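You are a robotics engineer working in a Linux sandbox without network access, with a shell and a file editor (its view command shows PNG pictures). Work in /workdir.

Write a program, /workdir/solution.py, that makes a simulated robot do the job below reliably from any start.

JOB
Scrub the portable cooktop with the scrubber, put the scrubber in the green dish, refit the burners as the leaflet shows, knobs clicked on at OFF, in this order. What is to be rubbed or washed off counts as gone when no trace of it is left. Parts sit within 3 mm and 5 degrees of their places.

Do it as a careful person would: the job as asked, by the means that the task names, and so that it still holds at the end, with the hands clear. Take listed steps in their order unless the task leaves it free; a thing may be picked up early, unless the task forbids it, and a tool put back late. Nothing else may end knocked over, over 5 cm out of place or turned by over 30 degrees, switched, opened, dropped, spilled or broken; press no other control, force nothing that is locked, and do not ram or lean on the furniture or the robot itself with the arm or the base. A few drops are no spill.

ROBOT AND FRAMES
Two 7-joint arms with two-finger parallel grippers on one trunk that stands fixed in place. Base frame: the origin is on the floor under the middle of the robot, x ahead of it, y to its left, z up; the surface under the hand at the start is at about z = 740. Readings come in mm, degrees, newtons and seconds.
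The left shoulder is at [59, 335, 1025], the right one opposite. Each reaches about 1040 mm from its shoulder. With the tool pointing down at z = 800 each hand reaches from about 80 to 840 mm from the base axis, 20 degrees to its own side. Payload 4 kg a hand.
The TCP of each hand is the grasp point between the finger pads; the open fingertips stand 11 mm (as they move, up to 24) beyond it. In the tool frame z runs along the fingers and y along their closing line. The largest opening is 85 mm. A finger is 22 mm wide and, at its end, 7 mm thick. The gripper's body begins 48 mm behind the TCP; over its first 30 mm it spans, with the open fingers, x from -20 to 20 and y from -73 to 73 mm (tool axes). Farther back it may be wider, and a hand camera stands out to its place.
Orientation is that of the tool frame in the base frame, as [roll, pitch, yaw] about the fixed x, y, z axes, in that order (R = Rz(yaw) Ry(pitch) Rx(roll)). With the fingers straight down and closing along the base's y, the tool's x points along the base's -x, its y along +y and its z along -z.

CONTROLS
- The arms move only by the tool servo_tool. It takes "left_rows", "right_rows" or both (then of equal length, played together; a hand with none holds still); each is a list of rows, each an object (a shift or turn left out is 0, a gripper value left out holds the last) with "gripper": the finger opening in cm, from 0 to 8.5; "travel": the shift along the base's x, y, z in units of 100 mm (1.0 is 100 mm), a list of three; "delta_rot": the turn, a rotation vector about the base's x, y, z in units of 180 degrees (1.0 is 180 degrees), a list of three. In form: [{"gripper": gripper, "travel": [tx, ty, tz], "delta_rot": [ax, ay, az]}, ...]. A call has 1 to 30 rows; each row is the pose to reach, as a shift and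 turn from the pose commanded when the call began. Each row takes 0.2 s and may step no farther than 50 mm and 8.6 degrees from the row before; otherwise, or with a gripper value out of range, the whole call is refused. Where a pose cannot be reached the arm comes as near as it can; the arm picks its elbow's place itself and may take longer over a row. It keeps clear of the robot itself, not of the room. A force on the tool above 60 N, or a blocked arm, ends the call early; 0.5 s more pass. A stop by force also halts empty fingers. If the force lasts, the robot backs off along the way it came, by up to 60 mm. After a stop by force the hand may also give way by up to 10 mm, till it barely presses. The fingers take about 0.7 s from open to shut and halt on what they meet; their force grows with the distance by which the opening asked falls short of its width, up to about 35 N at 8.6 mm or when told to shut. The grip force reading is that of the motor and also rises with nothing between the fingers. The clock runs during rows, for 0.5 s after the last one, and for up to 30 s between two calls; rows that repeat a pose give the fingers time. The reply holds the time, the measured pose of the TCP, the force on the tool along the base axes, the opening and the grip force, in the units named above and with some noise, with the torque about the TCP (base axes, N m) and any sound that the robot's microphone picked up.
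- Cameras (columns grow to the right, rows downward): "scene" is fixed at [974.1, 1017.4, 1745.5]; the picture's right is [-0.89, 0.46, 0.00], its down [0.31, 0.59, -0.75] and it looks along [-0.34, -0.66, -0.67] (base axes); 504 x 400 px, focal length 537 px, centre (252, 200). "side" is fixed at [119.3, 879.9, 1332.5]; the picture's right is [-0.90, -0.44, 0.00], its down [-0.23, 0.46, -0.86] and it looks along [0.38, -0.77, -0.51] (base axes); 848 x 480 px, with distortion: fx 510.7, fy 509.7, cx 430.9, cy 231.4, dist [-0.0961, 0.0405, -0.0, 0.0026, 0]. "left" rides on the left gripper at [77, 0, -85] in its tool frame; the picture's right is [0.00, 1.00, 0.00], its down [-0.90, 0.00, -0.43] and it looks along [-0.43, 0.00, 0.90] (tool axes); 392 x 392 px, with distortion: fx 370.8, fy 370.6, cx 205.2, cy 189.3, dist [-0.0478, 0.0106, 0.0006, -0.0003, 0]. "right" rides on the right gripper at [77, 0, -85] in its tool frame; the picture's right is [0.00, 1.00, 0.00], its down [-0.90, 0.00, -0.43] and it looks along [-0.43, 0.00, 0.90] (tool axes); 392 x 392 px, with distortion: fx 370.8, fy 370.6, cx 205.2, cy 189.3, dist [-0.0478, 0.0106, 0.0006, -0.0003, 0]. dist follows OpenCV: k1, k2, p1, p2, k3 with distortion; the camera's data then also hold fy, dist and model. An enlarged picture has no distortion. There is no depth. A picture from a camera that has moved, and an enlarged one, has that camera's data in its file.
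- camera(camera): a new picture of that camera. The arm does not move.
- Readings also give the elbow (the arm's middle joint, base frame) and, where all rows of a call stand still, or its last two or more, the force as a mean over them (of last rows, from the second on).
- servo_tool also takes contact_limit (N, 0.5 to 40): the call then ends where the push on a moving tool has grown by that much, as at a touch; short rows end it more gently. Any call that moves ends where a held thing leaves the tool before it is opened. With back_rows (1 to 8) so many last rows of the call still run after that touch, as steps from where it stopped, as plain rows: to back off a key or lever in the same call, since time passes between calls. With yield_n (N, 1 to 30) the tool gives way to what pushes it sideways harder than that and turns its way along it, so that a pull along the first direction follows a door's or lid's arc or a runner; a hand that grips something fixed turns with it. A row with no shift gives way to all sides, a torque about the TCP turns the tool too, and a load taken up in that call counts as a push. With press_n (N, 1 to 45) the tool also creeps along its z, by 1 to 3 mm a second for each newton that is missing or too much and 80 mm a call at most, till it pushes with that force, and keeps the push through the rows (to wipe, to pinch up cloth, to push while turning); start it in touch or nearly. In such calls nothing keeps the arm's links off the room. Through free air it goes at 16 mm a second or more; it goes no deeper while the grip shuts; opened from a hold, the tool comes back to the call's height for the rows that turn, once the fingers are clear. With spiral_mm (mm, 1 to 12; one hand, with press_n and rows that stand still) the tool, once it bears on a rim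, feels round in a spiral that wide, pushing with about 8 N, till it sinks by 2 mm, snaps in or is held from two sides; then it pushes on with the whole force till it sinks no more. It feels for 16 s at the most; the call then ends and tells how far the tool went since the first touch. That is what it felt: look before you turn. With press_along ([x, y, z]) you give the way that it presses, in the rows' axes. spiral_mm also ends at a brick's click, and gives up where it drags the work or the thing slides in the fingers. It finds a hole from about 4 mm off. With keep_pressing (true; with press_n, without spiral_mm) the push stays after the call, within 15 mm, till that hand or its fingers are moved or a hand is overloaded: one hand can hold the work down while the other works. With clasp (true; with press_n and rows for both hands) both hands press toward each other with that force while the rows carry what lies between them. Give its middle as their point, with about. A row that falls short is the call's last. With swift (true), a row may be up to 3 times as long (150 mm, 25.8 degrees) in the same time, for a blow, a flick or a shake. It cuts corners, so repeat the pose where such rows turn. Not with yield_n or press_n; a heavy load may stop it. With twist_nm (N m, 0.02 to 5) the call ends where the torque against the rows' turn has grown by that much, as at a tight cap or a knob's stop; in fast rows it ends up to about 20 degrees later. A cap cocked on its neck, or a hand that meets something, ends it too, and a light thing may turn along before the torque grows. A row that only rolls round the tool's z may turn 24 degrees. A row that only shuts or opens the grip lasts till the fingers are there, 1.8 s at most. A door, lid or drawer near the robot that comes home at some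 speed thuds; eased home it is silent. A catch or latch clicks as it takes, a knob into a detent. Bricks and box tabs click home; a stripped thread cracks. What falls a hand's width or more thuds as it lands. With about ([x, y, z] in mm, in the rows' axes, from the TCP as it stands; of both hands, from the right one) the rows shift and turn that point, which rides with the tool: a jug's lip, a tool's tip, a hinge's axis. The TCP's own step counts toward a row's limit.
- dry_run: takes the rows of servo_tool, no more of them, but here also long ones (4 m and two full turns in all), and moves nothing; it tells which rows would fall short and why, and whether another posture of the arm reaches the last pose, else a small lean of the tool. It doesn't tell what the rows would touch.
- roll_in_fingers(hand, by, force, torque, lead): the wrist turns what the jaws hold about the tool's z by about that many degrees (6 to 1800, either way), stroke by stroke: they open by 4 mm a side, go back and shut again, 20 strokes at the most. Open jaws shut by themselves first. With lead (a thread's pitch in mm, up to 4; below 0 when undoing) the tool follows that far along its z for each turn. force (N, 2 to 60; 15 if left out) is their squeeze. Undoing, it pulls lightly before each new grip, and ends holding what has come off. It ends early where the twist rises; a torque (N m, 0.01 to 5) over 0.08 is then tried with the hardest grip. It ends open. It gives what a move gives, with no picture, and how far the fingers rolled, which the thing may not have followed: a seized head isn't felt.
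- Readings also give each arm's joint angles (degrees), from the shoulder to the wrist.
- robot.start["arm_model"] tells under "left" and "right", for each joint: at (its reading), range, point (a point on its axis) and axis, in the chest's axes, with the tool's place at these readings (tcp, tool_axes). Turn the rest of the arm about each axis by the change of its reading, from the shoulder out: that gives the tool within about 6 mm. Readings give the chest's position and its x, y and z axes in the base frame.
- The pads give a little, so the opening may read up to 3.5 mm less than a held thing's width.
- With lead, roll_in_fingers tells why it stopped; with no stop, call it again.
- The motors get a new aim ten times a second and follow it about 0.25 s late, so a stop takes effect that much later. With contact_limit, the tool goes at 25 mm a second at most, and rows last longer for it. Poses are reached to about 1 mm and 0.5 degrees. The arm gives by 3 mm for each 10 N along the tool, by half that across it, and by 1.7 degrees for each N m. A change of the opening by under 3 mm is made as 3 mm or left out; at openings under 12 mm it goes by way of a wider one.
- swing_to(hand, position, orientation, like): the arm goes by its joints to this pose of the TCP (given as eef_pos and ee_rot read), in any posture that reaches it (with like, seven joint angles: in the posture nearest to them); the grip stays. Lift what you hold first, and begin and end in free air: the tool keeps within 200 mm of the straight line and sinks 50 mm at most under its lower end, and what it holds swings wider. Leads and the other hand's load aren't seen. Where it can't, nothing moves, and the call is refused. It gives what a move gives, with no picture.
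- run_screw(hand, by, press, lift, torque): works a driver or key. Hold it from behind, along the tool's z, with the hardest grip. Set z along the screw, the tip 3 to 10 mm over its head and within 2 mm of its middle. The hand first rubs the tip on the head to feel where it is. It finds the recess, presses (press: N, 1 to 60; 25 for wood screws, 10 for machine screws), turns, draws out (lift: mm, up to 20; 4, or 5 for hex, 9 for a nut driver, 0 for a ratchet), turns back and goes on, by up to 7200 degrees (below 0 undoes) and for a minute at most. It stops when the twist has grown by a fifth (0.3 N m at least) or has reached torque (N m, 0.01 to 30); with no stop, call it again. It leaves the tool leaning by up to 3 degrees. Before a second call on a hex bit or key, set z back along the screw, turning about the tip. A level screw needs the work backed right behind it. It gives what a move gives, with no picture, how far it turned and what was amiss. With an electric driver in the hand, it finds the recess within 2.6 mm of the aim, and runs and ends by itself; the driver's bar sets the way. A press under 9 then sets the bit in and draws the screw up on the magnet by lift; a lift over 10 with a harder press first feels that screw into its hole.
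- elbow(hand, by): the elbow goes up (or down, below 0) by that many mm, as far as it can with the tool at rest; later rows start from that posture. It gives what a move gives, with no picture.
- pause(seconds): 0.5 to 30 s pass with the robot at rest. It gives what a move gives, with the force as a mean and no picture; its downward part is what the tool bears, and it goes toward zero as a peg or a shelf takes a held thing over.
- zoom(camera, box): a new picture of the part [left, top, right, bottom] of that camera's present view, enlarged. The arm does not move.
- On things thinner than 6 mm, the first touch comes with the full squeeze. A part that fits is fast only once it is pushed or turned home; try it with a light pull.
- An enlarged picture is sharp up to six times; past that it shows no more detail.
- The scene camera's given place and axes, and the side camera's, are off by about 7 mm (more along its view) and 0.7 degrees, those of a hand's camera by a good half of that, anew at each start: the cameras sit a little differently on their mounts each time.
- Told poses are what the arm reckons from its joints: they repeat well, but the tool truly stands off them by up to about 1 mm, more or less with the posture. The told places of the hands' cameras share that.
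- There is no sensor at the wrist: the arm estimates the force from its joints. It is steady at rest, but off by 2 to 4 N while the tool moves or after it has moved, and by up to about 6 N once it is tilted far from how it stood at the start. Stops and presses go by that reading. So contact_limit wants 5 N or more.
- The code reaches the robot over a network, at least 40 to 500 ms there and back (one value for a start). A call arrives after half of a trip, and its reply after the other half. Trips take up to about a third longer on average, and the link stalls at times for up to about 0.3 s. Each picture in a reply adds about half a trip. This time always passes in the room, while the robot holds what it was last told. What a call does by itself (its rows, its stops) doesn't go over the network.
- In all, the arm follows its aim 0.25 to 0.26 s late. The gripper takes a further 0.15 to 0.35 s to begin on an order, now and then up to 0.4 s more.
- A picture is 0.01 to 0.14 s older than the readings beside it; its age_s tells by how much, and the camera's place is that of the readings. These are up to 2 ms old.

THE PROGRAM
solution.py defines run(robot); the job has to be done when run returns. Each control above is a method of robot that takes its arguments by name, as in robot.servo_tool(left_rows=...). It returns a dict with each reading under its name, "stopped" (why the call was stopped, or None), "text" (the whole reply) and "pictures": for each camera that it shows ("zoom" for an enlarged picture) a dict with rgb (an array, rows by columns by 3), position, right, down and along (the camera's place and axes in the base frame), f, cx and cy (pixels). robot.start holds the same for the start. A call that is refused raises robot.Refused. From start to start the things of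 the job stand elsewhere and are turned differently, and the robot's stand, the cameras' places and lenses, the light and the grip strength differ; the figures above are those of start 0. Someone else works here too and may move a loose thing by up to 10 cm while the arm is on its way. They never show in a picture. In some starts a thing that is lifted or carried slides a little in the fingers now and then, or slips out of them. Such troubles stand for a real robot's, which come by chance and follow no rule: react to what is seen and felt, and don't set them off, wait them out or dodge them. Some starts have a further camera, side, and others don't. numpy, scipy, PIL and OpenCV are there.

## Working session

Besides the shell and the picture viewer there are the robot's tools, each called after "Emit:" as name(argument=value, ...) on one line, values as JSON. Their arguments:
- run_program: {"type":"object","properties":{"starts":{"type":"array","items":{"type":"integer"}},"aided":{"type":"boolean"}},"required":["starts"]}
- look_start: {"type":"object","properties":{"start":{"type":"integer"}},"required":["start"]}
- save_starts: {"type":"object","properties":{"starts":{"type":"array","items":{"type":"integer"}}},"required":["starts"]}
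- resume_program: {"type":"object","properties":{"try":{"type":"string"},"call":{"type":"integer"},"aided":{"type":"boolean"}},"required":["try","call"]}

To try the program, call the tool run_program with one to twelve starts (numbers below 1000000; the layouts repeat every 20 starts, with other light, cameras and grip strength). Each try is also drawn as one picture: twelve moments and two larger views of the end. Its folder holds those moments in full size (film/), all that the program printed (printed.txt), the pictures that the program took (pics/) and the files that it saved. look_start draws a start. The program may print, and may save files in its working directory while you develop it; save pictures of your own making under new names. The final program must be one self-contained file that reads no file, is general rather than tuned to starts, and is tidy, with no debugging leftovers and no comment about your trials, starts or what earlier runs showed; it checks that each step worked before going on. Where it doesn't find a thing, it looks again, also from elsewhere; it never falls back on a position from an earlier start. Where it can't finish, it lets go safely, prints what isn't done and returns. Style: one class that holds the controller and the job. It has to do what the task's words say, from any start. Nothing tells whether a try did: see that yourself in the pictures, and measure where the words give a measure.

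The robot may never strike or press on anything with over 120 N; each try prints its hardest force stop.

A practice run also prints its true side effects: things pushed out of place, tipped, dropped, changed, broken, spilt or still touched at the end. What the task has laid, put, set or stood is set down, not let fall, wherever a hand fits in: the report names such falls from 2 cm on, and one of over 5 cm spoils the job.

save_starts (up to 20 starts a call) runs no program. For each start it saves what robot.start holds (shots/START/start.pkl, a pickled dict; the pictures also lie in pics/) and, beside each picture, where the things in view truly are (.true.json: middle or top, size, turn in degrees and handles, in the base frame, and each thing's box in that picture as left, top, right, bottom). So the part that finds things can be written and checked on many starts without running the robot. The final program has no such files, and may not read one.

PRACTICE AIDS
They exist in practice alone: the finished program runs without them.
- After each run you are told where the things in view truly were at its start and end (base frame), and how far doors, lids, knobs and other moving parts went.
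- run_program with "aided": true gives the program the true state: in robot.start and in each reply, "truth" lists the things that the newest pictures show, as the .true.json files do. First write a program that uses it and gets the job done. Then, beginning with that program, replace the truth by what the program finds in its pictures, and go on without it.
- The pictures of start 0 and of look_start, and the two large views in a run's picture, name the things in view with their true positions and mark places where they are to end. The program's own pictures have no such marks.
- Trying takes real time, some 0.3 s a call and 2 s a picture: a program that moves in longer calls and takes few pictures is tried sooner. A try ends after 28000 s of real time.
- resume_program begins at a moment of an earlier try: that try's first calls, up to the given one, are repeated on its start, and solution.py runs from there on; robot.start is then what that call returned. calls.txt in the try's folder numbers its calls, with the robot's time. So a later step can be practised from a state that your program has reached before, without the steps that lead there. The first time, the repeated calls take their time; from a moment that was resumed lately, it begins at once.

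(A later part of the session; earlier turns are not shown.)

```bash
cd /workdir && ls && wc -l main.py && sed -n 1,420p main.py
```

```text
a1.py
a2.py
a3.py
a4.py
a5.py
b1.py
b2.py
b3.py
b4.py
b5.py
b6.py
b7.py
b8.py
b9.py
base.py
build.sh
bx.sh
c1.py
c2.py
dev.py
drops.py
e1.py
e2.py
e3.py
e4.py
e5.py
ed.py
geo.py
lg.sh
m1.py
m2.py
m3.py
main.py
main_v1.py
main_v2.py
main_v3.py
meas.py
mont.py
o1.py
off.py
par.sh
pics
pr.sh
rp.py
runs
shots
shp.py
solution.py
start0
sv.py
t1.py
t2.py
t3.py
t4.py
t5.py
t6.py
t7.py
t8.py
tab.py
v
vis.py
x1.py
x2.py
1143 main.py
"""Scrub a portable cooktop, put the scrubber in its dish and refit the burners.

Things are spotted by colour and roundness in the hand cameras' pictures, and then measured by
fitting the edges of a simple solid model. Lengths are in mm, angles in degrees, and poses are
4 x 4 matrices in the base frame. A part's origin is the middle of its foot. The cooktop's origin
is on the glass midway between the burners, with x pointing away from the knobs.
"""
from itertools import permutations, product
from types import SimpleNamespace as Record

import cv2
import numpy as np
from numpy.linalg import inv, norm
from scipy.ndimage import binary_dilation, median_filter
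from scipy.optimize import least_squares
from scipy.spatial.transform import Rotation


# ---------------------------------------------------------------- poses and solids

def frame(position=(0, 0, 0), yaw=0., pitch=0., roll=0.):
    pose = np.eye(4)
    pose[:3, :3] = Rotation.from_euler('xyz', [roll, pitch, yaw], degrees=True).as_matrix()
    pose[:3, 3] = position
    return pose


def nudges(changes):
    """One pose for each row of (shift, rotation vector)."""
    changes = np.atleast_2d(changes)
    poses = np.tile(np.eye(4), (len(changes), 1, 1))
    poses[:, :3, :3] = Rotation.from_rotvec(changes[:, 3:], degrees=True).as_matrix()
    poses[:, :3, 3] = changes[:, :3]
    return poses


def difference(pose, origin):
    """Shift and rotation vector from origin to pose, along the base's axes."""
    turn = Rotation.from_matrix(pose[:3, :3] @ origin[:3, :3].T)
    return np.r_[pose[:3, 3] - origin[:3, 3], turn.as_rotvec(degrees=True)]


def transform(pose, points):
    return np.asarray(points, float) @ pose[:3, :3].T + pose[:3, 3]


def raised(pose, height):
    return frame((0, 0, height)) @ pose


def back(pose, length):
    """The tool's pose, drawn back along its fingers."""
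    return pose @ frame((0, 0, -length))


def heading(pose):
    return np.degrees(np.arctan2(-pose[0, 1], pose[1, 1]))


def attitude(tool):
    """A tool's turn about the vertical, and the level rotation vector by which it then leans."""
    turn = np.degrees(np.arctan2(-tool[1, 0] - tool[0, 1], tool[1, 1] - tool[0, 0]))
    return turn, difference(tool, frame(yaw=turn) @ DOWN)[3:]


def apart(pose, other):
    return norm(pose[:2, 3] - other[:2, 3])


def wrap(angle, period=360.):
    return (angle + period / 2) % period - period / 2


def turned(pose, period):
    return [pose @ frame(yaw=angle) for angle in range(0, 360, period)]


def solid(outline, half=None, at=(0, 0), turn=0.):
    """A convex anticlockwise (x, z) outline, drawn out to y = +-half, or else spun about z."""
    return np.array(outline, float), half, frame((*at, 0), turn)


def block(x0, x1, z0, z1, half=None, at=(0, 0), turn=0.):
    return solid([(x0, z0), (x1, z0), (x1, z1), (x0, z1)], half, at, turn)


def disc(radius, z0, z1, at=(0, 0)):
    return block(-radius, radius, z0, z1, None, at)


def placed(solids, pose):
    return [(outline, half, pose @ own) for outline, half, own in solids]


def distance(solids, points):
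    """Roughly how far each point is from the nearest solid; below 0 inside."""
    least = np.full(len(points), 1e3)
    for outline, half, pose in solids:
        x, y, z = ((points - pose[:3, 3]) @ pose[:3, :3]).T
        sides = np.roll(outline, -1, 0) - outline
        normals = sides[:, ::-1] * (1, -1) / norm(sides, axis=1)[:, None]
        gap = (normals @ [x if half else np.hypot(x, y), z] - (normals * outline).sum(1)[:, None]).max(0)
        if half:
            beside = abs(y) - half
            gap = np.where((gap > 0) & (beside > 0), np.hypot(gap, beside), np.maximum(gap, beside))
        least = np.minimum(least, gap)
    return least


def edges(solids, spacing):
    """Points along the solids' edges, and the edges' directions there."""
    pieces = []
    for outline, half, pose in solids:
        if half:
            front, back = (np.insert(outline, 1, y, axis=1) for y in (-half, half))
            lines = [*zip(front, back), *zip(front, np.roll(front, 1, 0)), *zip(back, np.roll(back, 1, 0))]
            chains = [np.linspace(a, b, 1 + int(norm(b - a) / spacing + .5)) for a, b in lines]
        else:
            chains = []
            for radius, z in outline[outline[:, 0] > 0]:
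                angles = np.linspace(0, 2 * np.pi, max(21, int(6.3 * radius / spacing)))
                chains.append(np.c_[radius * np.cos(angles), radius * np.sin(angles), z + 0 * angles])
        pieces += [transform(pose, np.stack([chain[:-1], chain[1:]], 1)) for chain in chains]
    ends = np.concatenate(pieces)
    along = ends[:, 1] - ends[:, 0]
    return np.stack([ends[:, 0] + along / 2, along / norm(along, axis=1)[:, None]])


# ---------------------------------------------------------------- the robot and the things

SIDE = {'left': 1, 'right': -1}
OTHER = {'left': 'right', 'right': 'left'}
SHOULDER = {hand: np.array([59., 335 * side, 1025]) for hand, side in SIDE.items()}
UPPER_ARM, FOREARM, WRIST = 421., 314., 309.5
DOWN = frame(pitch=180)
CAMERA_TILT = 25.5
MOUNT = frame((77, 0, -85), pitch=-CAMERA_TILT) @ frame(yaw=90)
PICTURE, OPEN = 392, 85.
TABLE, GLASS = 742., 803.
TRAVEL = GLASS + 70
CELL, CORNER, EXTENT = 2., np.array([100., -750.]), np.array([850., 1650.])


def fingertip(width):
    """How far the fingertips stand beyond the TCP."""
    return np.sqrt(56.7 ** 2 - (width / 2 - 5.5) ** 2) - 32


def fingers(width):
    y, z = width / 2, fingertip(width)
    return [part for turn in (90, -90) for part in (
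        block(y, y + 7, z - 38, z, 11, turn=turn),
        solid([(y + 7, z - 45), (y + 22, z - 45), (y + 13, z - 16), (y + 7, z - 16)], 13, turn=turn),
        solid([(y + 4, z - 62), (y + 38, z - 62), (y + 18, z - 38), (y + 4, z - 38)], 16, turn=turn))]


def gripper(width):
    body = [block(-22, 22, -100, -48, 63 + width / 8), block(40, 100, -125, -72, 25), disc(48, -180, -100),
            disc(55, -WRIST, -240)]
    return fingers(width) + body


def spigot(r, height):
    return solid([(1.4 - r, 0), (r - 1.4, 0), (r, 1.5), (r, height), (-r, height), (-r, 1.5)])


def head(r, bore):
    return [solid([(r - 7, 8), (r, 8), (r, 22), (r - 6, 22), (r - 7, 21)]), disc(r - 7, 8, 15), spigot(bore - .7, 8)]


def cap(r):
    return [disc(r, 6, 13.5), spigot(r - 9.7, 6)]


def burner(r, bore):
    return [solid([(-62.5, 0), (62.5, 0), (62.5, 3.5), (60.7, 6), (-60.7, 6), (-62.5, 3.5)]), disc(2.9, 6, 6.3),
            solid([(bore, 6), (r, 6), (r - .2, 15.9), (bore + 1.5, 15.9), (bore, 14.5)])]


def kind(shape, colour, radius, height, waist, width, tip, period=15, offset=0., hole=0.):
    """A kind of thing. It shows its radius (and hole) at the height waist and looks the same every period
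    degrees. The jaws close to width, with their tips at the height tip and offset from its middle."""
    grip = inv(frame((-offset, 0, tip + fingertip(width))) @ DOWN)
    return Record(shape=shape, colour=colour, radius=radius, height=height, waist=waist, width=width,
                  grip=grip, period=period, hole=hole, outline=edges(shape, 8.)[0])


SUPPORT = [block(63.8, 72.2, 0, 7.4)] + [part for turn in range(0, 360, 90) for part in (
    block(27.5, 71, 43.5, 53.5, 3, turn=turn), block(66, 72, 7.4, 43.5, 3, turn=turn))]
KNOB = [solid([(-19, 0), (19, 0), (19, 13), (17.5, 14.5), (-17.5, 14.5), (-19, 13)]),
        solid([(-17.5, 14.5), (17.5, 14.5), (17.5, 25.5), (16, 27.5), (-16, 27.5), (-17.5, 25.5)], 5.8),
        block(3, 15.7, 27.5, 27.7, 1.3), disc(3.5, -.1, 0)]
SCRUBBER = [disc(25, 0, 8.5), disc(25, 8.5, 12),
            solid([(-20, 12), (20, 12), (20, 42), (17, 45), (-17, 45), (-20, 42)], 10.8)]
KINDS = {
    'large head': kind(head(26, 16.1), 'gold', 26, 22, 17, 52, 9.5),
    'small head': kind(head(20, 12.1), 'gold', 20, 22, 17, 40, 9.5),
    'large cap': kind(cap(28), 'black', 28, 16, 11, 56, 6),
    'small cap': kind(cap(22), 'black', 22, 16, 11, 44, 6),
    'support': kind(SUPPORT, 'black', 72, 54, 4, 6, 36, period=90, offset=44, hole=64),
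    'knob': kind(KNOB, 'white', 19, 28, 11, 12, 16.5, period=360),
    'scrubber': kind(SCRUBBER, 'blue', 25, 45, 14, 22, 16, period=180),
    'dish': kind([block(39, 42, 0, 15.6)], 'green', 42, 16, 12, 84, 5),
}
STEM = [disc(13, 0, 2.5), disc(3, 2.5, 12.3), disc(2.2, .2, .3, at=(25, 0))]
SITES = {
    'large burner': (burner(26, 16.1), frame((0, 100, 0))),
    'small burner': (burner(20, 12.1), frame((0, -100, 0))),
    'large stem': (STEM, frame((-130.5, 145, 0))),
    'small stem': (STEM, frame((-130.5, -145, 0))),
}
COOKTOP = [block(-171, 86, -4, 0, 189)] + [part for shape, pose in SITES.values() for part in placed(shape, pose)]
COOKTOP_BODY = [block(-173, 88, -63, 0, 191)]
BENCH = [block(0, 2000, 0, TABLE, 2000)]
IGNITERS = [disc(2.5, 6, 23.5, at=(35, 93)), disc(2.5, 6, 23.5, at=(29, -106))]
LEAFLET = [solid([(-96, 0), (96, 0), (55, 265)], 210)]
FRONT = [(-150, -60, 0), (-90, 60, 0)]
DISH_FLOOR = 5.

# The leaflet's order: each part, its site and its seat there. Prongs lie on the diagonals; knobs point at OFF.
ASSEMBLY = [
    ('small head', 'small burner', frame((0, 0, 8))), ('large head', 'large burner', frame((0, 0, 8))),
    ('large cap', 'large burner', frame((0, 0, 24))), ('small cap', 'small burner', frame((0, 0, 24))),
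    ('support', 'small burner', frame(yaw=45)), ('support', 'large burner', frame(yaw=45)),
    ('knob', 'large stem', frame((0, 0, 3))), ('knob', 'small stem', frame((0, 0, 3))),
]


class CooktopJob:
    """The controller and the job. A step that goes wrong raises RuntimeError and is tried again."""

    def __init__(self, robot):
        self.robot = robot
        self.reading = robot.start
        self.aim = {hand: self.tool(hand) for hand in SIDE}
        self.mount = {hand: MOUNT for hand in SIDE}
        self.white = {hand: np.ones(3) for hand in SIDE}
        self.busy = set(SIDE)
        self.cooktop = None
        self.leaflet = []
        self.loose = []
        self.fitted = []
        self.held = None
        self.soiled = None
        self.last = None
        self.doubt = 0

    # ------------------------------------------------------------ moving

    def tool(self, hand):
        roll, pitch, yaw = self.reading[f'{hand}_ee_rot']
        return frame(self.reading[f'{hand}_eef_pos'], yaw, pitch, roll)

    def width(self, hand):
        return self.reading[f'{hand}_width']

    def play(self, hand, poses, width=None, **guards):
        """Run the tool through the poses. False if it was stopped or fell short."""
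        for first in range(0, len(poses), 20):
            rows = []
            for pose in poses[first:first + 20]:
                change = difference(pose, poses[first - 1] if first else self.aim[hand])
                rows.append({'travel': (change[:3] / 100).tolist(), 'delta_rot': (change[3:] / 180).tolist()})
                if width is not None:
                    rows[-1]['gripper'] = float(width) / 10
            self.reading = self.robot.servo_tool(**{f'{hand}_rows': rows}, **guards)
            through = not self.reading['stopped'] and 'out of reach' not in self.reading['text']
            if not through:
                break
        # Rows count from the commanded pose, which a stop or a press shifts: follow the readings
        # at once where they are far from it, and slowly where they only scatter about it.
        error = difference(self.tool(hand), pose)
        error *= np.where(abs(error) > (1.5, 1.5, 1.5, .8, .8, .8), 1, .2)
        self.aim[hand] = nudges(np.r_[0, 0, 0, error[3:]])[0] @ pose
        self.aim[hand][:3, 3] = pose[:3, 3] + error[:3]
        return through

    @staticmethod
    def roll(hand, pose):
        """About where the wrist's last joint stands at this pose."""
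        x, y, _ = transform(pose, (0, 0, -WRIST)) - SHOULDER[hand]
        sideways = (y * pose[0, 2] - x * pose[1, 2]) / np.hypot(x, y)
        return wrap(180 + np.degrees(np.arctan2(y, x)) - attitude(pose)[0] + 45 * sideways)

    def line(self, hand, start, goal, step):
        """Poses along the straight way, turning the way round that the wrist allows."""
        (first, lean), (last, final) = attitude(start), attitude(goal)
        turn = wrap(last - first)
        turn += 360 * round((self.roll(hand, start) - self.roll(hand, goal) - turn) / 360)
        if abs(turn) > 340:
            turn = wrap(turn)
        count = int(max(norm(goal[:3, 3] - start[:3, 3]) / step, (abs(turn) + norm(final - lean)) / 8)) + 1
        ways = np.linspace([*start[:3, 3], *lean, first], [*goal[:3, 3], *final, first + turn], count + 1)[1:]
        return [nudges(way[:6])[0] @ frame(yaw=way[6]) @ DOWN for way in ways]

    def move(self, hand, goal, step=40., **options):
        return self.play(hand, self.line(hand, self.aim[hand], goal, step), **options)

    def rise(self, hand, height):
        self.move(hand, raised(self.aim[hand], height), step=20)

    def jaws(self, hand, width):
        self.play(hand, [self.aim[hand]], width)

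    def route(self, hand, goal, width):
        """The way up, across and down to the goal, bent towards the robot where the leaflet is near."""
        start = self.aim[hand]
        shape = gripper(max(width, self.width(hand)))
        if self.held:
            shape += placed(self.bulk(self.held.name), self.held.grip)
        points = edges(shape, 25)[0]
        level = TRAVEL + max(pose[2, 3] - transform(pose, points)[:, 2].min() for pose in (start, goal))
        first, last = (raised(pose, max(0, level - pose[2, 3])) for pose in (start, goal))
        ways = []
        for inward, lift in ((0, 0), (60, 0), (0, 60), (120, 0), (60, 60), (0, 120), (120, 120)):
            corners = [start, first, *(frame((-inward, 0, lift)) @ pose for pose in (first, last)), last, goal]
            poses = [pose for a, b in zip(corners, corners[1:]) if not np.allclose(a, b)
                     for pose in self.line(hand, a, b, 40)] or [goal]
            gaps = [distance(self.leaflet, transform(pose, points)).min() for pose in poses]
            cost = sum(max(0, 20 - gap) ** 2 + self.strain(hand, pose) for gap, pose in zip(gaps, poses))
            ways.append((cost + 30 * len(poses), poses))
        return min(ways, key=lambda way: way[0])[1]

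    def travel(self, hand, goal, width=None):
        """Go to a pose in free air, with the other arm out of the way and this one's shoulder not wound up."""
        for other in list(self.busy):
            shoulder = self.reading[f'{other}_joint angles'][:3]
            if other != hand or max(map(abs, shoulder)) > 100 or shoulder[1] < 0:
                self.park(other)
        self.busy.add(hand)
        through = self.play(hand, self.route(hand, goal, width or 0), width)
        self.check_hold()
        if not through:
            raise RuntimeError(f'the {hand} arm did not get to where it was sent')

    def park(self, hand):
        """Take the arm aside, into its plain elbow-up posture."""
        pose = frame((500, 420 * SIDE[hand] + 40, 1080), 90 * SIDE[hand]) @ DOWN
        if self.cooktop is not None:
            self.play(hand, self.route(hand, pose, 0))
        try:
            self.reading = self.robot.swing_to(hand=hand, position=pose[:3, 3].tolist(), like=[0, 20, 0, 80, 0, 80, 90],
                                               orientation=[180, 0, -90 * SIDE[hand]])
            self.aim[hand] = self.tool(hand) if self.reading['stopped'] else pose
        except self.robot.Refused:
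            self.move(hand, pose)
        self.busy.discard(hand)

    def strain(self, hand, pose):
        """A cost that grows as the pose nears the limits of the arm's reach and joints."""
        x, y, z = transform(pose, (0, 0, -WRIST)) - SHOULDER[hand]
        span = norm([x, y, z])
        s = np.clip(span, 150, 734)
        slope = np.arctan2(z, np.hypot(x, y))
        upper = slope + np.arccos((UPPER_ARM ** 2 + s ** 2 - FOREARM ** 2) / (2 * UPPER_ARM * s))
        fore = slope - np.arccos((FOREARM ** 2 + s ** 2 - UPPER_ARM ** 2) / (2 * FOREARM * s))
        forearm = np.r_[np.cos(fore) * np.array([x, y]) / np.hypot(x, y), np.sin(fore)]
        bend = np.degrees(np.arccos(forearm @ pose[:3, 2]))
        excess = (span - 700, 280 - span, 2 * (bend - 100), abs(self.roll(hand, pose)) - 135,
                  2 * (np.degrees(upper) - 74))
        return sum(max(0, e) ** 2 for e in excess) + (self.roll(hand, pose) / 45) ** 2

    @staticmethod
    def bulk(name):
        return [disc(KINDS[name].radius, 0, KINDS[name].height)]

    def load(self, tool):
        """The solids of the held part, with the tool at this pose."""
        return placed(KINDS[self.held.name].shape, tool @ self.held.grip)

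    def obstacles(self, but=None):
        things = [part for thing in self.loose + self.fitted if thing is not but
                  for part in placed(self.bulk(thing.name), thing.pose)]
        bench_ends = [block(0, 1200, 0, 2000, 50, at=(0, self.cooktop[1, 3] + y)) for y in (-720, 800)]
        return things + placed(COOKTOP_BODY + COOKTOP[1:] + IGNITERS, self.cooktop) + self.leaflet + BENCH + bench_ends

    def cost(self, hand, pose, width, obstacles):
        """How awkward it is to work at this pose: strain there and above it, and want of room."""
        points = transform(pose, edges(gripper(width), 7)[0])
        crowding = sum(max(0, 15 - distance([obstacle], points).min()) ** 2 for obstacle in obstacles)
        return self.strain(hand, pose) + self.strain(hand, raised(pose, max(0, TRAVEL + 70 - pose[2, 3]))) + 5 * crowding

    # ------------------------------------------------------------ pictures

    @staticmethod
    def project(view, points):
        local = (points - view.pose[:3, 3]) @ view.pose[:3, :3]
        return view.focal * local[..., :2] / np.maximum(local[..., 2:], 1) + view.centre

    @staticmethod
    def sample(image, pixels):
        rows = np.ascontiguousarray(pixels, np.float32).reshape(-1, pixels.shape[-2], 2)
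        return cv2.remap(image, rows, None, cv2.INTER_LINEAR).reshape(pixels.shape[:-1] + image.shape[2:])

    def cover(self, view, solids, grow):
        """The pixels that the solids cover."""
        mask = np.zeros(view.image.shape[:2], np.uint8)
        for part in solids:
            pixels = np.clip(self.project(view, edges([part], 2.)[0]), -4e3, 4e3)
            cv2.fillConvexPoly(mask, cv2.convexHull(pixels.astype(np.int32)), 1)
        return cv2.dilate(mask, np.ones((2 * grow + 1, 2 * grow + 1), np.uint8))

    def look(self, hand, solids=None):
        """A picture of the hand's camera, taken at rest and enlarged to the solids if any are given."""
        self.reading = self.robot.pause(seconds=.5)
        view = Record(hand=hand, tool=self.tool(hand), pose=self.tool(hand) @ self.mount[hand])
        box = np.array([0, 0, PICTURE, PICTURE])
        if solids:
            lens = self.robot.start['pictures'].get(hand) or dict(f=371, cx=205, cy=189)
            view.focal, view.centre = lens['f'], np.array([lens['cx'], lens['cy']])
            pixels = self.project(view, edges(solids, 10.)[0])
            half = np.clip(np.ptp(pixels, axis=0).max() / 2 + 25, 33, PICTURE / 2)
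            middle = np.clip((pixels.min(0) + pixels.max(0)) / 2, half, PICTURE - half)
            box = np.r_[middle - half, middle + half]
        picture = self.robot.zoom(camera=hand, box=[int(side) for side in box])['pictures']['zoom']
        return self.develop(view, picture, self.width(hand))

    def develop(self, view, picture, width):
        """Add to the view its picture, the pixels free of the fingers and of their load, and edge directions."""
        view.focal, view.centre = picture['f'], np.array([picture['cx'], picture['cy']]) - .5
```

```bash
cd /workdir && sed -n 420,790p main.py
```

```text
        view.focal, view.centre = picture['f'], np.array([picture['cx'], picture['cy']]) - .5
        view.image = cv2.GaussianBlur(np.asarray(picture['rgb'], np.float32), (0, 0), 1.)
        view.free = 1. - self.cover(view, placed(fingers(width), view.tool), int(view.focal / 90)).astype(np.float32)
        view.free[:3] = view.free[-3:] = view.free[:, :3] = view.free[:, -3:] = 0
        view.beyond = view.free
        if self.held:
            view.beyond = view.free * (1 - self.cover(view, self.load(view.tool), 10))
        gy, gx = np.gradient(view.image, axis=(0, 1))
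        energy = (gx * gx + gy * gy).mean(2) + 2.5 ** 2
        view.grain = np.dstack([(gx * gx - gy * gy).mean(2), 2 * (gx * gy).mean(2)]) * (view.free / energy)[..., None]
        return view

    def look_at(self, hand, point, reach=540., solids=None, yaws=range(0, 360, 30), slants=(0, 9, 18)):
        """A picture of a point from about this far above it, with the wrist where it is easiest for the arm."""
        rig = frame(pitch=CAMERA_TILT - (15 if self.held else 8)) @ DOWN @ frame(-MOUNT[:3, 3])
        obstacles = [] if self.cooktop is None else self.obstacles()
        options = []
        for yaw, slant, nearer in product(yaws, slants, (0, .1, .2)):
            pose = frame(point, yaw, -slant) @ raised(rig, reach * (1 - nearer))
            turn = self.roll(hand, pose) - self.roll(hand, self.aim[hand])
            options.append((self.cost(hand, pose, OPEN, obstacles) + 400 * nearer + 2 * slant + abs(turn) / 5, pose))
        self.travel(hand, min(options, key=lambda option: option[0])[1], None if self.held else OPEN)
        return self.look(hand, solids)

    def tones(self, view):
        """Lightness, warmth, greenness and redness of each pixel, taking the burners' metal as plain grey."""
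        white = self.white[view.hand]
        r, g, b = np.log((view.image / white * white.mean() + 4) / (white.mean() + 4), dtype=np.float32).transpose(2, 0, 1)
        return Record(light=b, warm=r - b, green=g - (r + b) / 2, red=r - g)

    def colours(self, view):
        """How much each pixel shows of each of the things' colours."""
        def ramp(value, low, high):
            return np.clip((value - low) / (high - low), 0, 1)

        t = self.tones(view)
        return {'gold': ramp(t.warm, .5, .8) * ramp(t.green, .1, .2), 'blue': ramp(t.warm, -.3, -.6),
                'green': ramp(t.green, .12, .22) * ramp(t.warm, .5, .3), 'white': ramp(t.light, -.6, .9) * 2.5,
                'black': ramp(t.light, -.4, -.8) * ramp(abs(t.warm), .5, .3)}

    # ------------------------------------------------------------ fitting edges

    def visible(self, view, outline, solids, pose, others):
        """Those of the solids' edge points that neither they, the fingers nor the others hide."""
        outline = outline[:, self.sample(view.free, self.project(view, transform(pose, outline[0]))) > .99]
        points = transform(pose, outline[0])
        rays = view.pose[:3, 3] - points
        steps = np.r_[1, 2, 3.5:170:2.5]
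        along = (points[:, None] + steps[:, None] * (rays / norm(rays, axis=1)[:, None])[:, None]).reshape(-1, 3)
        blocked = (distance(placed(solids, pose), along) < -.2) | (distance(others, along) < 1.5)
        return outline[:, ~blocked.reshape(-1, len(steps)).any(1)]

    def trace(self, view, poses, outline):
        """Pixels and normals of the edge points for each of the poses."""
        points, tangents = outline[:, None] @ poses[:, :3, :3].transpose(0, 2, 1)
        points = points + poses[:, None, :3, 3]
        pixels = self.project(view, points)
        along = self.project(view, points + .1 * tangents) - pixels
        return pixels, along[..., ::-1] * (1, -1) / (norm(along, axis=-1, keepdims=True) + 1e-9)

    def agreement(self, view, grain, poses, outline):
        """For each pose, how well the edge points run along the picture's grain."""
        if not outline.size:
            return np.zeros(len(poses))
        pixels, normals = self.trace(view, poses, outline)
        x, y = np.moveaxis(normals, -1, 0)
        return (self.sample(grain, pixels) * np.stack([x * x - y * y, 2 * x * y], -1)).sum((1, 2))

    def fit(self, views, solids, guesses, span, others=(), ground=(), keep=4, fineness=25):
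        """The pose at which the solids' edges best match the pictures, and its match from 0 to 1.

        It is sought within span (x, y, z, roll, pitch, yaw in the solids' own axes) of the guesses.
        The others and the ground may hide the solids, and these cannot be sunk into the ground."""
        span, others = np.array(span, float), [*others, *ground]
        size = abs(edges(solids, 10.)[0][:, :2]).max()
        scale = views[0].focal / norm(guesses[0][:3, 3] - views[0].pose[:3, 3])
        step = max(min(size / fineness, span[:3].max() / 2.9), 1.5 / scale)
        steps = [step] * 3 + [max(3, np.degrees(step / size) * 1.5)] * 3
        grid = nudges(list(product(*(np.arange(-(s // d), s // d + 1) * d for s, d in zip(span, steps)))))
        grains = [cv2.GaussianBlur(view.grain, (0, 0), step * scale * .6) for view in views]
        coarse, fine = edges(solids, min(size / 8, 12)), edges(solids, min(size / 16, 8))
        starts = []
        for guess in guesses:
            outlines = [self.visible(view, coarse, solids, guess, others) for view in views]
            scores = np.concatenate([sum(map(self.agreement, views, grains, [guess @ some] * len(views), outlines))
                                     for some in np.array_split(grid, 1 + len(grid) // 1000)])
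            best = [(scores[i], guess @ grid[i]) for i in np.argsort(-scores)[:3]]
            best = [(score, pose) for score, pose in best if distance(ground, transform(pose, coarse[0])).min() > -step - 3]
            starts += best[:3 if len(guesses) < 9 else 1]
        fits = []
        reaches = np.geomspace(1.5 * step * scale, max(1.5, .35 * scale), 6)
        for _, pose in sorted(starts, key=lambda start: -start[0])[:keep]:
            sights = [(view, self.visible(view, fine, solids, pose, others)) for view in views]
            sights = [(view, outline) for view, outline in sights if outline.shape[1] >= 20]
            if sights:
                fits.append(self.refine(sights, pose, span, reaches))
        return max(fits, key=lambda found: (found.weight - .35).sum(), default=Record(pose=guesses[0], match=0.))

    def nearest_edges(self, view, outline, pose, reach):
        """For each edge point: the pixel and normal of the picture's edge within reach, how far off and how
        sure that is, and how the point's pixel shifts along the normal with the pose."""
        pixels, normals = self.trace(view, pose @ nudges(np.r_[np.zeros((1, 6)), np.eye(6) * .01]), outline)
        slopes = ((pixels[1:] - pixels[0]) * normals[0]).sum(-1).T / .01
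        offsets = np.arange(-int(4 * reach) - 4, int(4 * reach) + 5) / 2
        profile = self.sample(view.image, pixels[0][:, None] + offsets[:, None] * normals[0][:, None])
        contrast = norm(profile[:, 2:] - profile[:, :-2], axis=2) / 3 ** .5
        before, here, after = contrast[:, :-2], contrast[:, 1:-1], contrast[:, 2:]
        peak = (here >= before) & (here > after)
        place = offsets[2:-2] + peak * (after - before) / np.maximum(4 * (2 * here - before - after), 1e-6)
        merit = peak * here ** 2 / (here ** 2 + 3. ** 2) * np.exp(-.5 * (place / reach) ** 2)
        chosen = np.arange(len(merit)), merit.argmax(1)
        return outline[0], pixels[0] + place[chosen][:, None] * normals[0], normals[0], place[chosen], merit[chosen], slopes

    def refine(self, sights, pose, span, reaches):
        """Draw the edge points to the pictures' nearest edges, seeking within ever fewer pixels."""
        for reach in reaches:
            points, pixels, normals, error, weight, slopes = map(np.concatenate, zip(*(
                self.nearest_edges(view, outline, pose, reach) for view, outline in sights)))
            damping = np.diag((2 * reach / (span + 1e-6)) ** 2)
            pose = pose @ nudges(np.linalg.solve(slopes.T * weight @ slopes + damping, slopes.T @ (weight * error)))[0]
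        return Record(pose=pose, match=weight.mean(), points=points, pixels=pixels, normals=normals, weight=weight)

    # ------------------------------------------------------------ finding things

    def overhead(self, view, image, z):
        """An image of the view, laid onto a level grid whose rows run along x and columns along y."""
        xs, ys = (corner + CELL * np.arange(extent // CELL) for corner, extent in zip(CORNER, EXTENT))
        return self.sample(image, self.project(view, np.stack(np.broadcast_arrays(xs[:, None], ys, float(z)), -1)))

    @staticmethod
    def roundness(grid, radius, faint=False):
        """For each cell, the share of the circle about it on which the grid's values fall outwards.
        With faint, even slight edges along the circle count, whichever way they fall."""
        slopes = np.gradient(cv2.GaussianBlur(grid, (0, 0), .7))
        slopes = (slopes[0] + 1j * slopes[1]) / np.sqrt(slopes[0] ** 2 + slopes[1] ** 2 + (.02 if faint else .06) ** 2)
        size = int(radius / CELL) + 2
        x, y = np.mgrid[-size:size + 1, -size:size + 1] * CELL
        weights = np.clip(1 - abs(np.hypot(x, y) - radius) / CELL, 0, 1)
        inwards = np.exp(1j * np.arctan2(-y, -x))
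        slopes, circle = slopes ** (1 + faint), inwards ** (1 + faint) * weights / weights.sum()
        return sum(cv2.filter2D(part(slopes).astype(np.float32), -1, part(circle)) for part in (np.real, np.imag))

    @staticmethod
    def peaks(score, floor, count):
        score, found = score.copy(), []
        while len(found) < count and score.max() > floor:
            row, column = np.unravel_index(score.argmax(), score.shape)
            found.append((CORNER + CELL * np.array([row, column]), score[row, column]))
            cv2.circle(score, (int(column), int(row)), int(30 / CELL), 0, -1)
        return found

    def find_cooktop(self, hand):
        """Find the cooktop by its two light burner dishes."""
        spots = [(480, 60), (480, 220 * SIDE[hand]), (600, 0), (400, -60 * SIDE[hand])]
        for x, y in spots:
            view = self.look_at(hand, (x, y, TABLE))
            grey = np.log(self.overhead(view, view.image.mean(2), GLASS + 5) + 4)
            dishes = [xy for xy, _ in self.peaks(self.roundness(grey, 62), .4, 4)]
            guesses = [frame((*(a + b) / 2, GLASS), np.degrees(np.arctan2(b[0] - a[0], a[1] - b[1])))
                       for a, b in permutations(dishes, 2) if abs(norm(a - b) - 200) < 14]
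            fits = [self.fit([view], COOKTOP, [guess], (5, 5, 16, 0, 0, 2)) for guess in guesses]
            found = max(fits, key=lambda found: found.match, default=None)
            if found and found.match > (.5 if self.fitted else .68):
                before, self.cooktop = self.cooktop, raised(found.pose, GLASS - found.pose[2, 3])
                for thing in self.fitted:
                    thing.pose = self.cooktop @ inv(before) @ thing.pose
                return
        raise RuntimeError('the cooktop was not found')

    def find_leaflet(self, hand):
        x, y = transform(self.cooktop, (-35, 0, 0))[:2]
        for aside in (0, 80 * SIDE[hand]):
            view = self.look_at(hand, (x + 190, y + aside, TABLE))
            found = self.fit([view], LEAFLET, [frame((x + 330, y, TABLE))], (100, 130, 0, 0, 0, 25))
            if found.match > .55:
                self.leaflet = placed(LEAFLET, found.pose)
                return

    def calibrate(self, hand):
        """Find how the camera sits on the hand, and its colour cast, from four views of the cooktop."""
        side = SIDE[hand]
        near = max((self.cooktop @ SITES[name][1] for name in ('large burner', 'small burner')),
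                   key=lambda pose: side * pose[1, 3])[:3, 3] + (0, 0, 110)
        far = np.array([480, self.cooktop[1, 3], GLASS + 220])
        views = []
        for position, yaw in ((far, 90), (near, 90), (near, 270), (far, 270)):
            x, y, _ = position - SHOULDER[hand]
            self.travel(hand, frame(position, np.degrees(np.arctan2(y, x)) + yaw * side) @ DOWN, OPEN)
            views.append(self.look(hand))

        def misses(x):
            mount, pose = MOUNT @ nudges(x[:6])[0], start @ frame((x[6], x[7], 0), x[8])
            errors = [x[:6] / (40, 40, 60, 5, 5, 5)]
            for view, found in zip(views, fits):
                view.pose = view.tool @ mount
                pixels = self.project(view, transform(pose, found.points))
                errors.append(((pixels - found.pixels) * found.normals).sum(1) * found.weight)
            return np.concatenate(errors)

        start, cooktop = self.cooktop, self.cooktop
        for span in ((18, 18, 18, 1, 1, 1.5), (2, 2, 2, .5, .5, .5)):
            fits = [self.fit([view], COOKTOP, [cooktop], span) for view in views]
            if min(found.match for found in fits) < .55:
                self.cooktop = None
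                raise RuntimeError('the cooktop is not where it was')
            x = least_squares(misses, np.zeros(9), loss='soft_l1', f_scale=.4).x
            cooktop = start @ frame((x[6], x[7], 0), x[8])
        self.mount[hand], self.cooktop = MOUNT @ nudges(x[:6])[0], cooktop
        metal = transform(frame(near - (0, 0, 110)), edges([disc(48, 6, 6.1)], 3.)[0])
        self.white[hand] = np.median(np.concatenate([
            self.sample(view.image, self.project(view, metal))[self.sample(view.free, self.project(view, metal)) > .99]
            for view in views]), 0)

    def redness(self, view, knob):
        """How much redder than its bar the knob's mark is."""
        points = transform(knob, [(x, 0, 27.6) for x in (6, 9, 12, -6, -9, -12)])
        red = self.sample(self.tones(view).red, self.project(view, points))
        return red[:3].mean() - red[3:].mean()

    def measure(self, views, name, guesses, span, **options):
        """Fit a thing of this kind. A knob is told from its own half turn by the red mark."""
        found = self.fit(views, KINDS[name].shape, guesses, span, **options)
        if name == 'knob' and sum(self.redness(view, found.pose) for view in views) < 0:
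            found = self.fit(views, KNOB, [found.pose @ frame(yaw=180)], np.minimum(span, 3), **options)
        return found

    def scan(self, view):
        """Bring the list of loose things up to date with what the view shows."""
        colours = self.colours(view)
        body = placed(COOKTOP_BODY, self.cooktop)
        seen = []
        for (name, sort), level in product(KINDS.items(), (TABLE, GLASS)):
            grid = self.overhead(view, colours[sort.colour], level + sort.waist)
            score = self.roundness(grid, sort.radius)
            if sort.hole:
                score = (score - self.roundness(grid, sort.hole)) / 2
            for xy, roundness in self.peaks(score, .55, 6):
                foot = np.array([[*xy, GLASS - 10]])
                sight = np.linspace((*xy, level + sort.waist), view.pose[:3, 3], 60)
                if ((distance(body, foot)[0] < 0) != (level == GLASS) or distance(self.leaflet, sight).min() < 0
                        or any(apart(thing.pose, frame(foot[0])) < 30 and thing.name == name for thing in self.fitted)):
                    continue
                yaws = range(0, sort.period, 30)
                found = self.measure([view], name, [frame((*xy, level), yaw) for yaw in yaws],
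                                     (7, 7, 0, 0, 0, 15 * (len(yaws) > 1)))
                if self.credible(view, name, found, roundness):
                    seen.append(Record(name=name, pose=found.pose, score=roundness * found.match))
        kept = [thing for thing in self.loose if not self.in_view(view, thing)]
        self.loose = []
        for thing in sorted(seen, key=lambda thing: -thing.score) + kept:
            if all(apart(thing.pose, other.pose) > 25 for other in self.loose):
                self.loose.append(thing)

    def credible(self, view, name, found, roundness):
        if name == 'knob':
            scale = view.focal / norm(found.pose[:3, 3] - view.pose[:3, 3])
            return found.match > .68 if scale < 1.1 else found.match > .55 and self.redness(view, found.pose) > .15
        return found.match > .5 and roundness > (.72 if 'cap' in name else .6)

    def in_view(self, view, thing):
        points = transform(thing.pose, edges(self.bulk(thing.name), 10.)[0])
        return self.sample(view.beyond, self.project(view, points)).mean() > .85

    def forget(self, thing):
        self.loose = [other for other in self.loose if other is not thing]

    def nearest(self, name, pose):
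        things = [thing for thing in self.loose if thing.name == name]
        return min(things, key=lambda thing: apart(thing.pose, pose) - 300 * thing.score, default=None)

    def look_over(self, spot):
        hand = self.held.hand if self.held else 'left' if spot[1] > self.cooktop[1, 3] - 50 else 'right'
        return self.look_at(hand, (*spot, TABLE))

    def spots(self, near):
        """Spots to look at, all over the bench, from a pose outwards."""
        x, y = transform(self.cooktop, (-35, 0, 0))[:2]
        spots = [near[:2, 3]] + [np.array([x + dx, y + dy]) for dx in (170, -20) for dy in (430, 230, 0, -230, -400)]
        return sorted(spots, key=lambda spot: norm(spot - near[:2, 3]))

    def find(self, name, near):
        """The upright thing of this kind that lies nearest to a pose. If none is known, look round for it."""
        for spot in self.spots(near):
            if not self.nearest(name, near):
                self.scan(self.look_over(spot))
        if not self.nearest(name, near):
            raise RuntimeError(f'the {name} was not found')
        return self.nearest(name, near)

    # ------------------------------------------------------------ finding a part that may lie any way up

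    def suspects(self, view, name):
        """Points that show the part's colour or roundness, each with a score that favours those where
        nothing else is known to be and that are near to where the part was last."""
        sort, body = KINDS[name], placed(COOKTOP_BODY, self.cooktop)
        known = [thing.pose for thing in self.loose + self.fitted] + [self.cooktop @ pose for _, pose in SITES.values()]
        images = self.tones(view).light, self.colours(view)[sort.colour], cv2.erode(view.free, np.ones((15, 15)))
        for level in (TABLE, GLASS):
            light, colour, free = (self.overhead(view, image, level + sort.waist) for image in images)
            inner, outer = (cv2.GaussianBlur(colour, (0, 0), share * sort.radius / CELL) for share in (.5, 1.2))
            blobs = 0 if sort.hole else 2 * (inner - outer)
            for xy, score in self.peaks((self.roundness(light, sort.radius, faint=True) + blobs) * free, .2, 30):
                place = frame((*xy, level + sort.height / 2))
                outside = distance(body, np.array([[*xy, GLASS - 30]]))[0] * (1 if level == GLASS else -1)
                sight = np.linspace(place[:3, 3], view.pose[:3, 3], 60)
                if outside < sort.radius / 2 and xy[0] > 200 and distance(self.leaflet, sight).min() > 0:
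                    taken = any(apart(place, pose) < 15 + sort.radius / 4 for pose in known)
                    yield Record(place=place, score=score * (.4 if taken else 1) - apart(place, self.last) / 300)

    def examine(self, name, place):
        """Look at a place from three sides. Gives the pose in which the part lies there, or None."""
        sort, reach = KINDS[name], KINDS[name].radius / 2
        hand = 'left' if place[1, 3] > self.cooktop[1, 3] - 50 else 'right'
        views = [self.look_at(hand, place[:3, 3], 260 + 2 * reach, placed([disc(3 * reach, -reach, reach)], place),
                              range(yaw, yaw + 90, 30), (18, 26)) for yaw in (0, 120, 240)]
        return self.recognise(views, name, place)

    def recognise(self, views, name, place):
        sort, reach = KINDS[name], KINDS[name].radius / 2
        ground = placed(COOKTOP_BODY, raised(self.cooktop, -3)) + BENCH
        spins = [frame(yaw=angle) for angle in range(0, min(sort.period, 180), 15)]
        waist = frame((0, 0, sort.waist))
        turns = [frame(yaw=yaw, pitch=tilt) @ spin @ inv(waist)
                 for tilt in ((0, 15, 30, 45, 180) if sort.hole else range(0, 181, 20))
                 for yaw in np.linspace(0, 360, 1 + int(18 * np.sin(np.radians(tilt))), endpoint=False)
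                 for spin in (spins if sort.hole else spins[:1])]
        guesses = [frame((*place[:2, 3], level - transform(turn, sort.outline)[:, 2].min())) @ turn
                   for turn in turns for level in (TABLE, GLASS + 3)]
        guesses = [pose for pose in guesses if abs(distance(ground, transform(pose, sort.outline)).min() - 8) < reach + 8]
        body = [part for part in sort.shape if sort.hole or not part[1]]
        rough = self.fit(views, body, guesses or [place], (reach, reach, reach, 5, 5, 0), ground=ground, keep=12, fineness=8.5)
        guesses = [rough.pose @ waist @ frame(roll=flip) @ inv(waist) @ spin for flip in (0, 180) for spin in spins]
        spin = 7 * (len(spins) > 1)
        found = self.fit(views, sort.shape, guesses, (3, 3, 3, 5, 5, spin), ground=ground, keep=6, fineness=10)
        found = self.measure(views, name, [found.pose], (*[reach / 6] * 3, 7, 7, spin), ground=ground)
        shape = placed(sort.shape, found.pose)
        colour = max(np.average(self.colours(view)[sort.colour], weights=self.cover(view, shape, 0) + 1e-6) for view in views)
        twins = [thing for thing in self.fitted + [thing for thing in self.loose if thing.name != name]
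                 if KINDS[thing.name].colour == sort.colour and norm(difference(thing.pose, found.pose)[:3]) < 12]
        self.colour = colour, found
        return found.pose if found.match > .46 and colour > .08 and not twins else None

    def search(self, name):
        """Seek a part that may lie any way up: first about where it was last, then all over the bench."""
        self.loose = [thing for thing in self.loose if thing.name != name or apart(thing.pose, self.last) > 30]
        spots = self.spots(self.last)
        for some in (spots[:1], spots[1:]):
            suspects = [suspect for spot in some for suspect in self.suspects(self.look_over(spot), name)]
            for _ in range(min(3, len(suspects))):
                place = max(suspects, key=lambda suspect: suspect.score).place
                pose = self.examine(name, place)
                if pose is not None:
                    self.loose = [thing for thing in self.loose if apart(thing.pose, pose) > 20]
                    return Record(name=name, pose=pose)
                for suspect in suspects:
                    suspect.score -= 9 * (apart(suspect.place, place) < KINDS[name].radius / 2)
        self.doubt = 0
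        raise RuntimeError(f'the {name} was not found')

    # ------------------------------------------------------------ taking and setting down

    def usual_grips(self, hand, name, seats):
        """The usual grips (the part's poses in the tool), each after the strain that it gives at the seats."""
        return [(min(self.strain(hand, raised(seat, 40) @ inv(grip)) for seat in seats), grip)
                for grip in turned(KINDS[name].grip, 180 if name == 'knob' else 360)]

    def makeshift_grips(self, thing):
        """Grips from above across the round body of a part that has fallen over, each with its width."""
        sort = KINDS[thing.name]
        offset, width = ((sort.radius + sort.hole) / 2, sort.radius - sort.hole) if sort.hole else (0, 2 * sort.radius)
        middle = (0, offset, np.mean([limit(sort.shape[0][0][:, 1]) for limit in (min, max)]))
```

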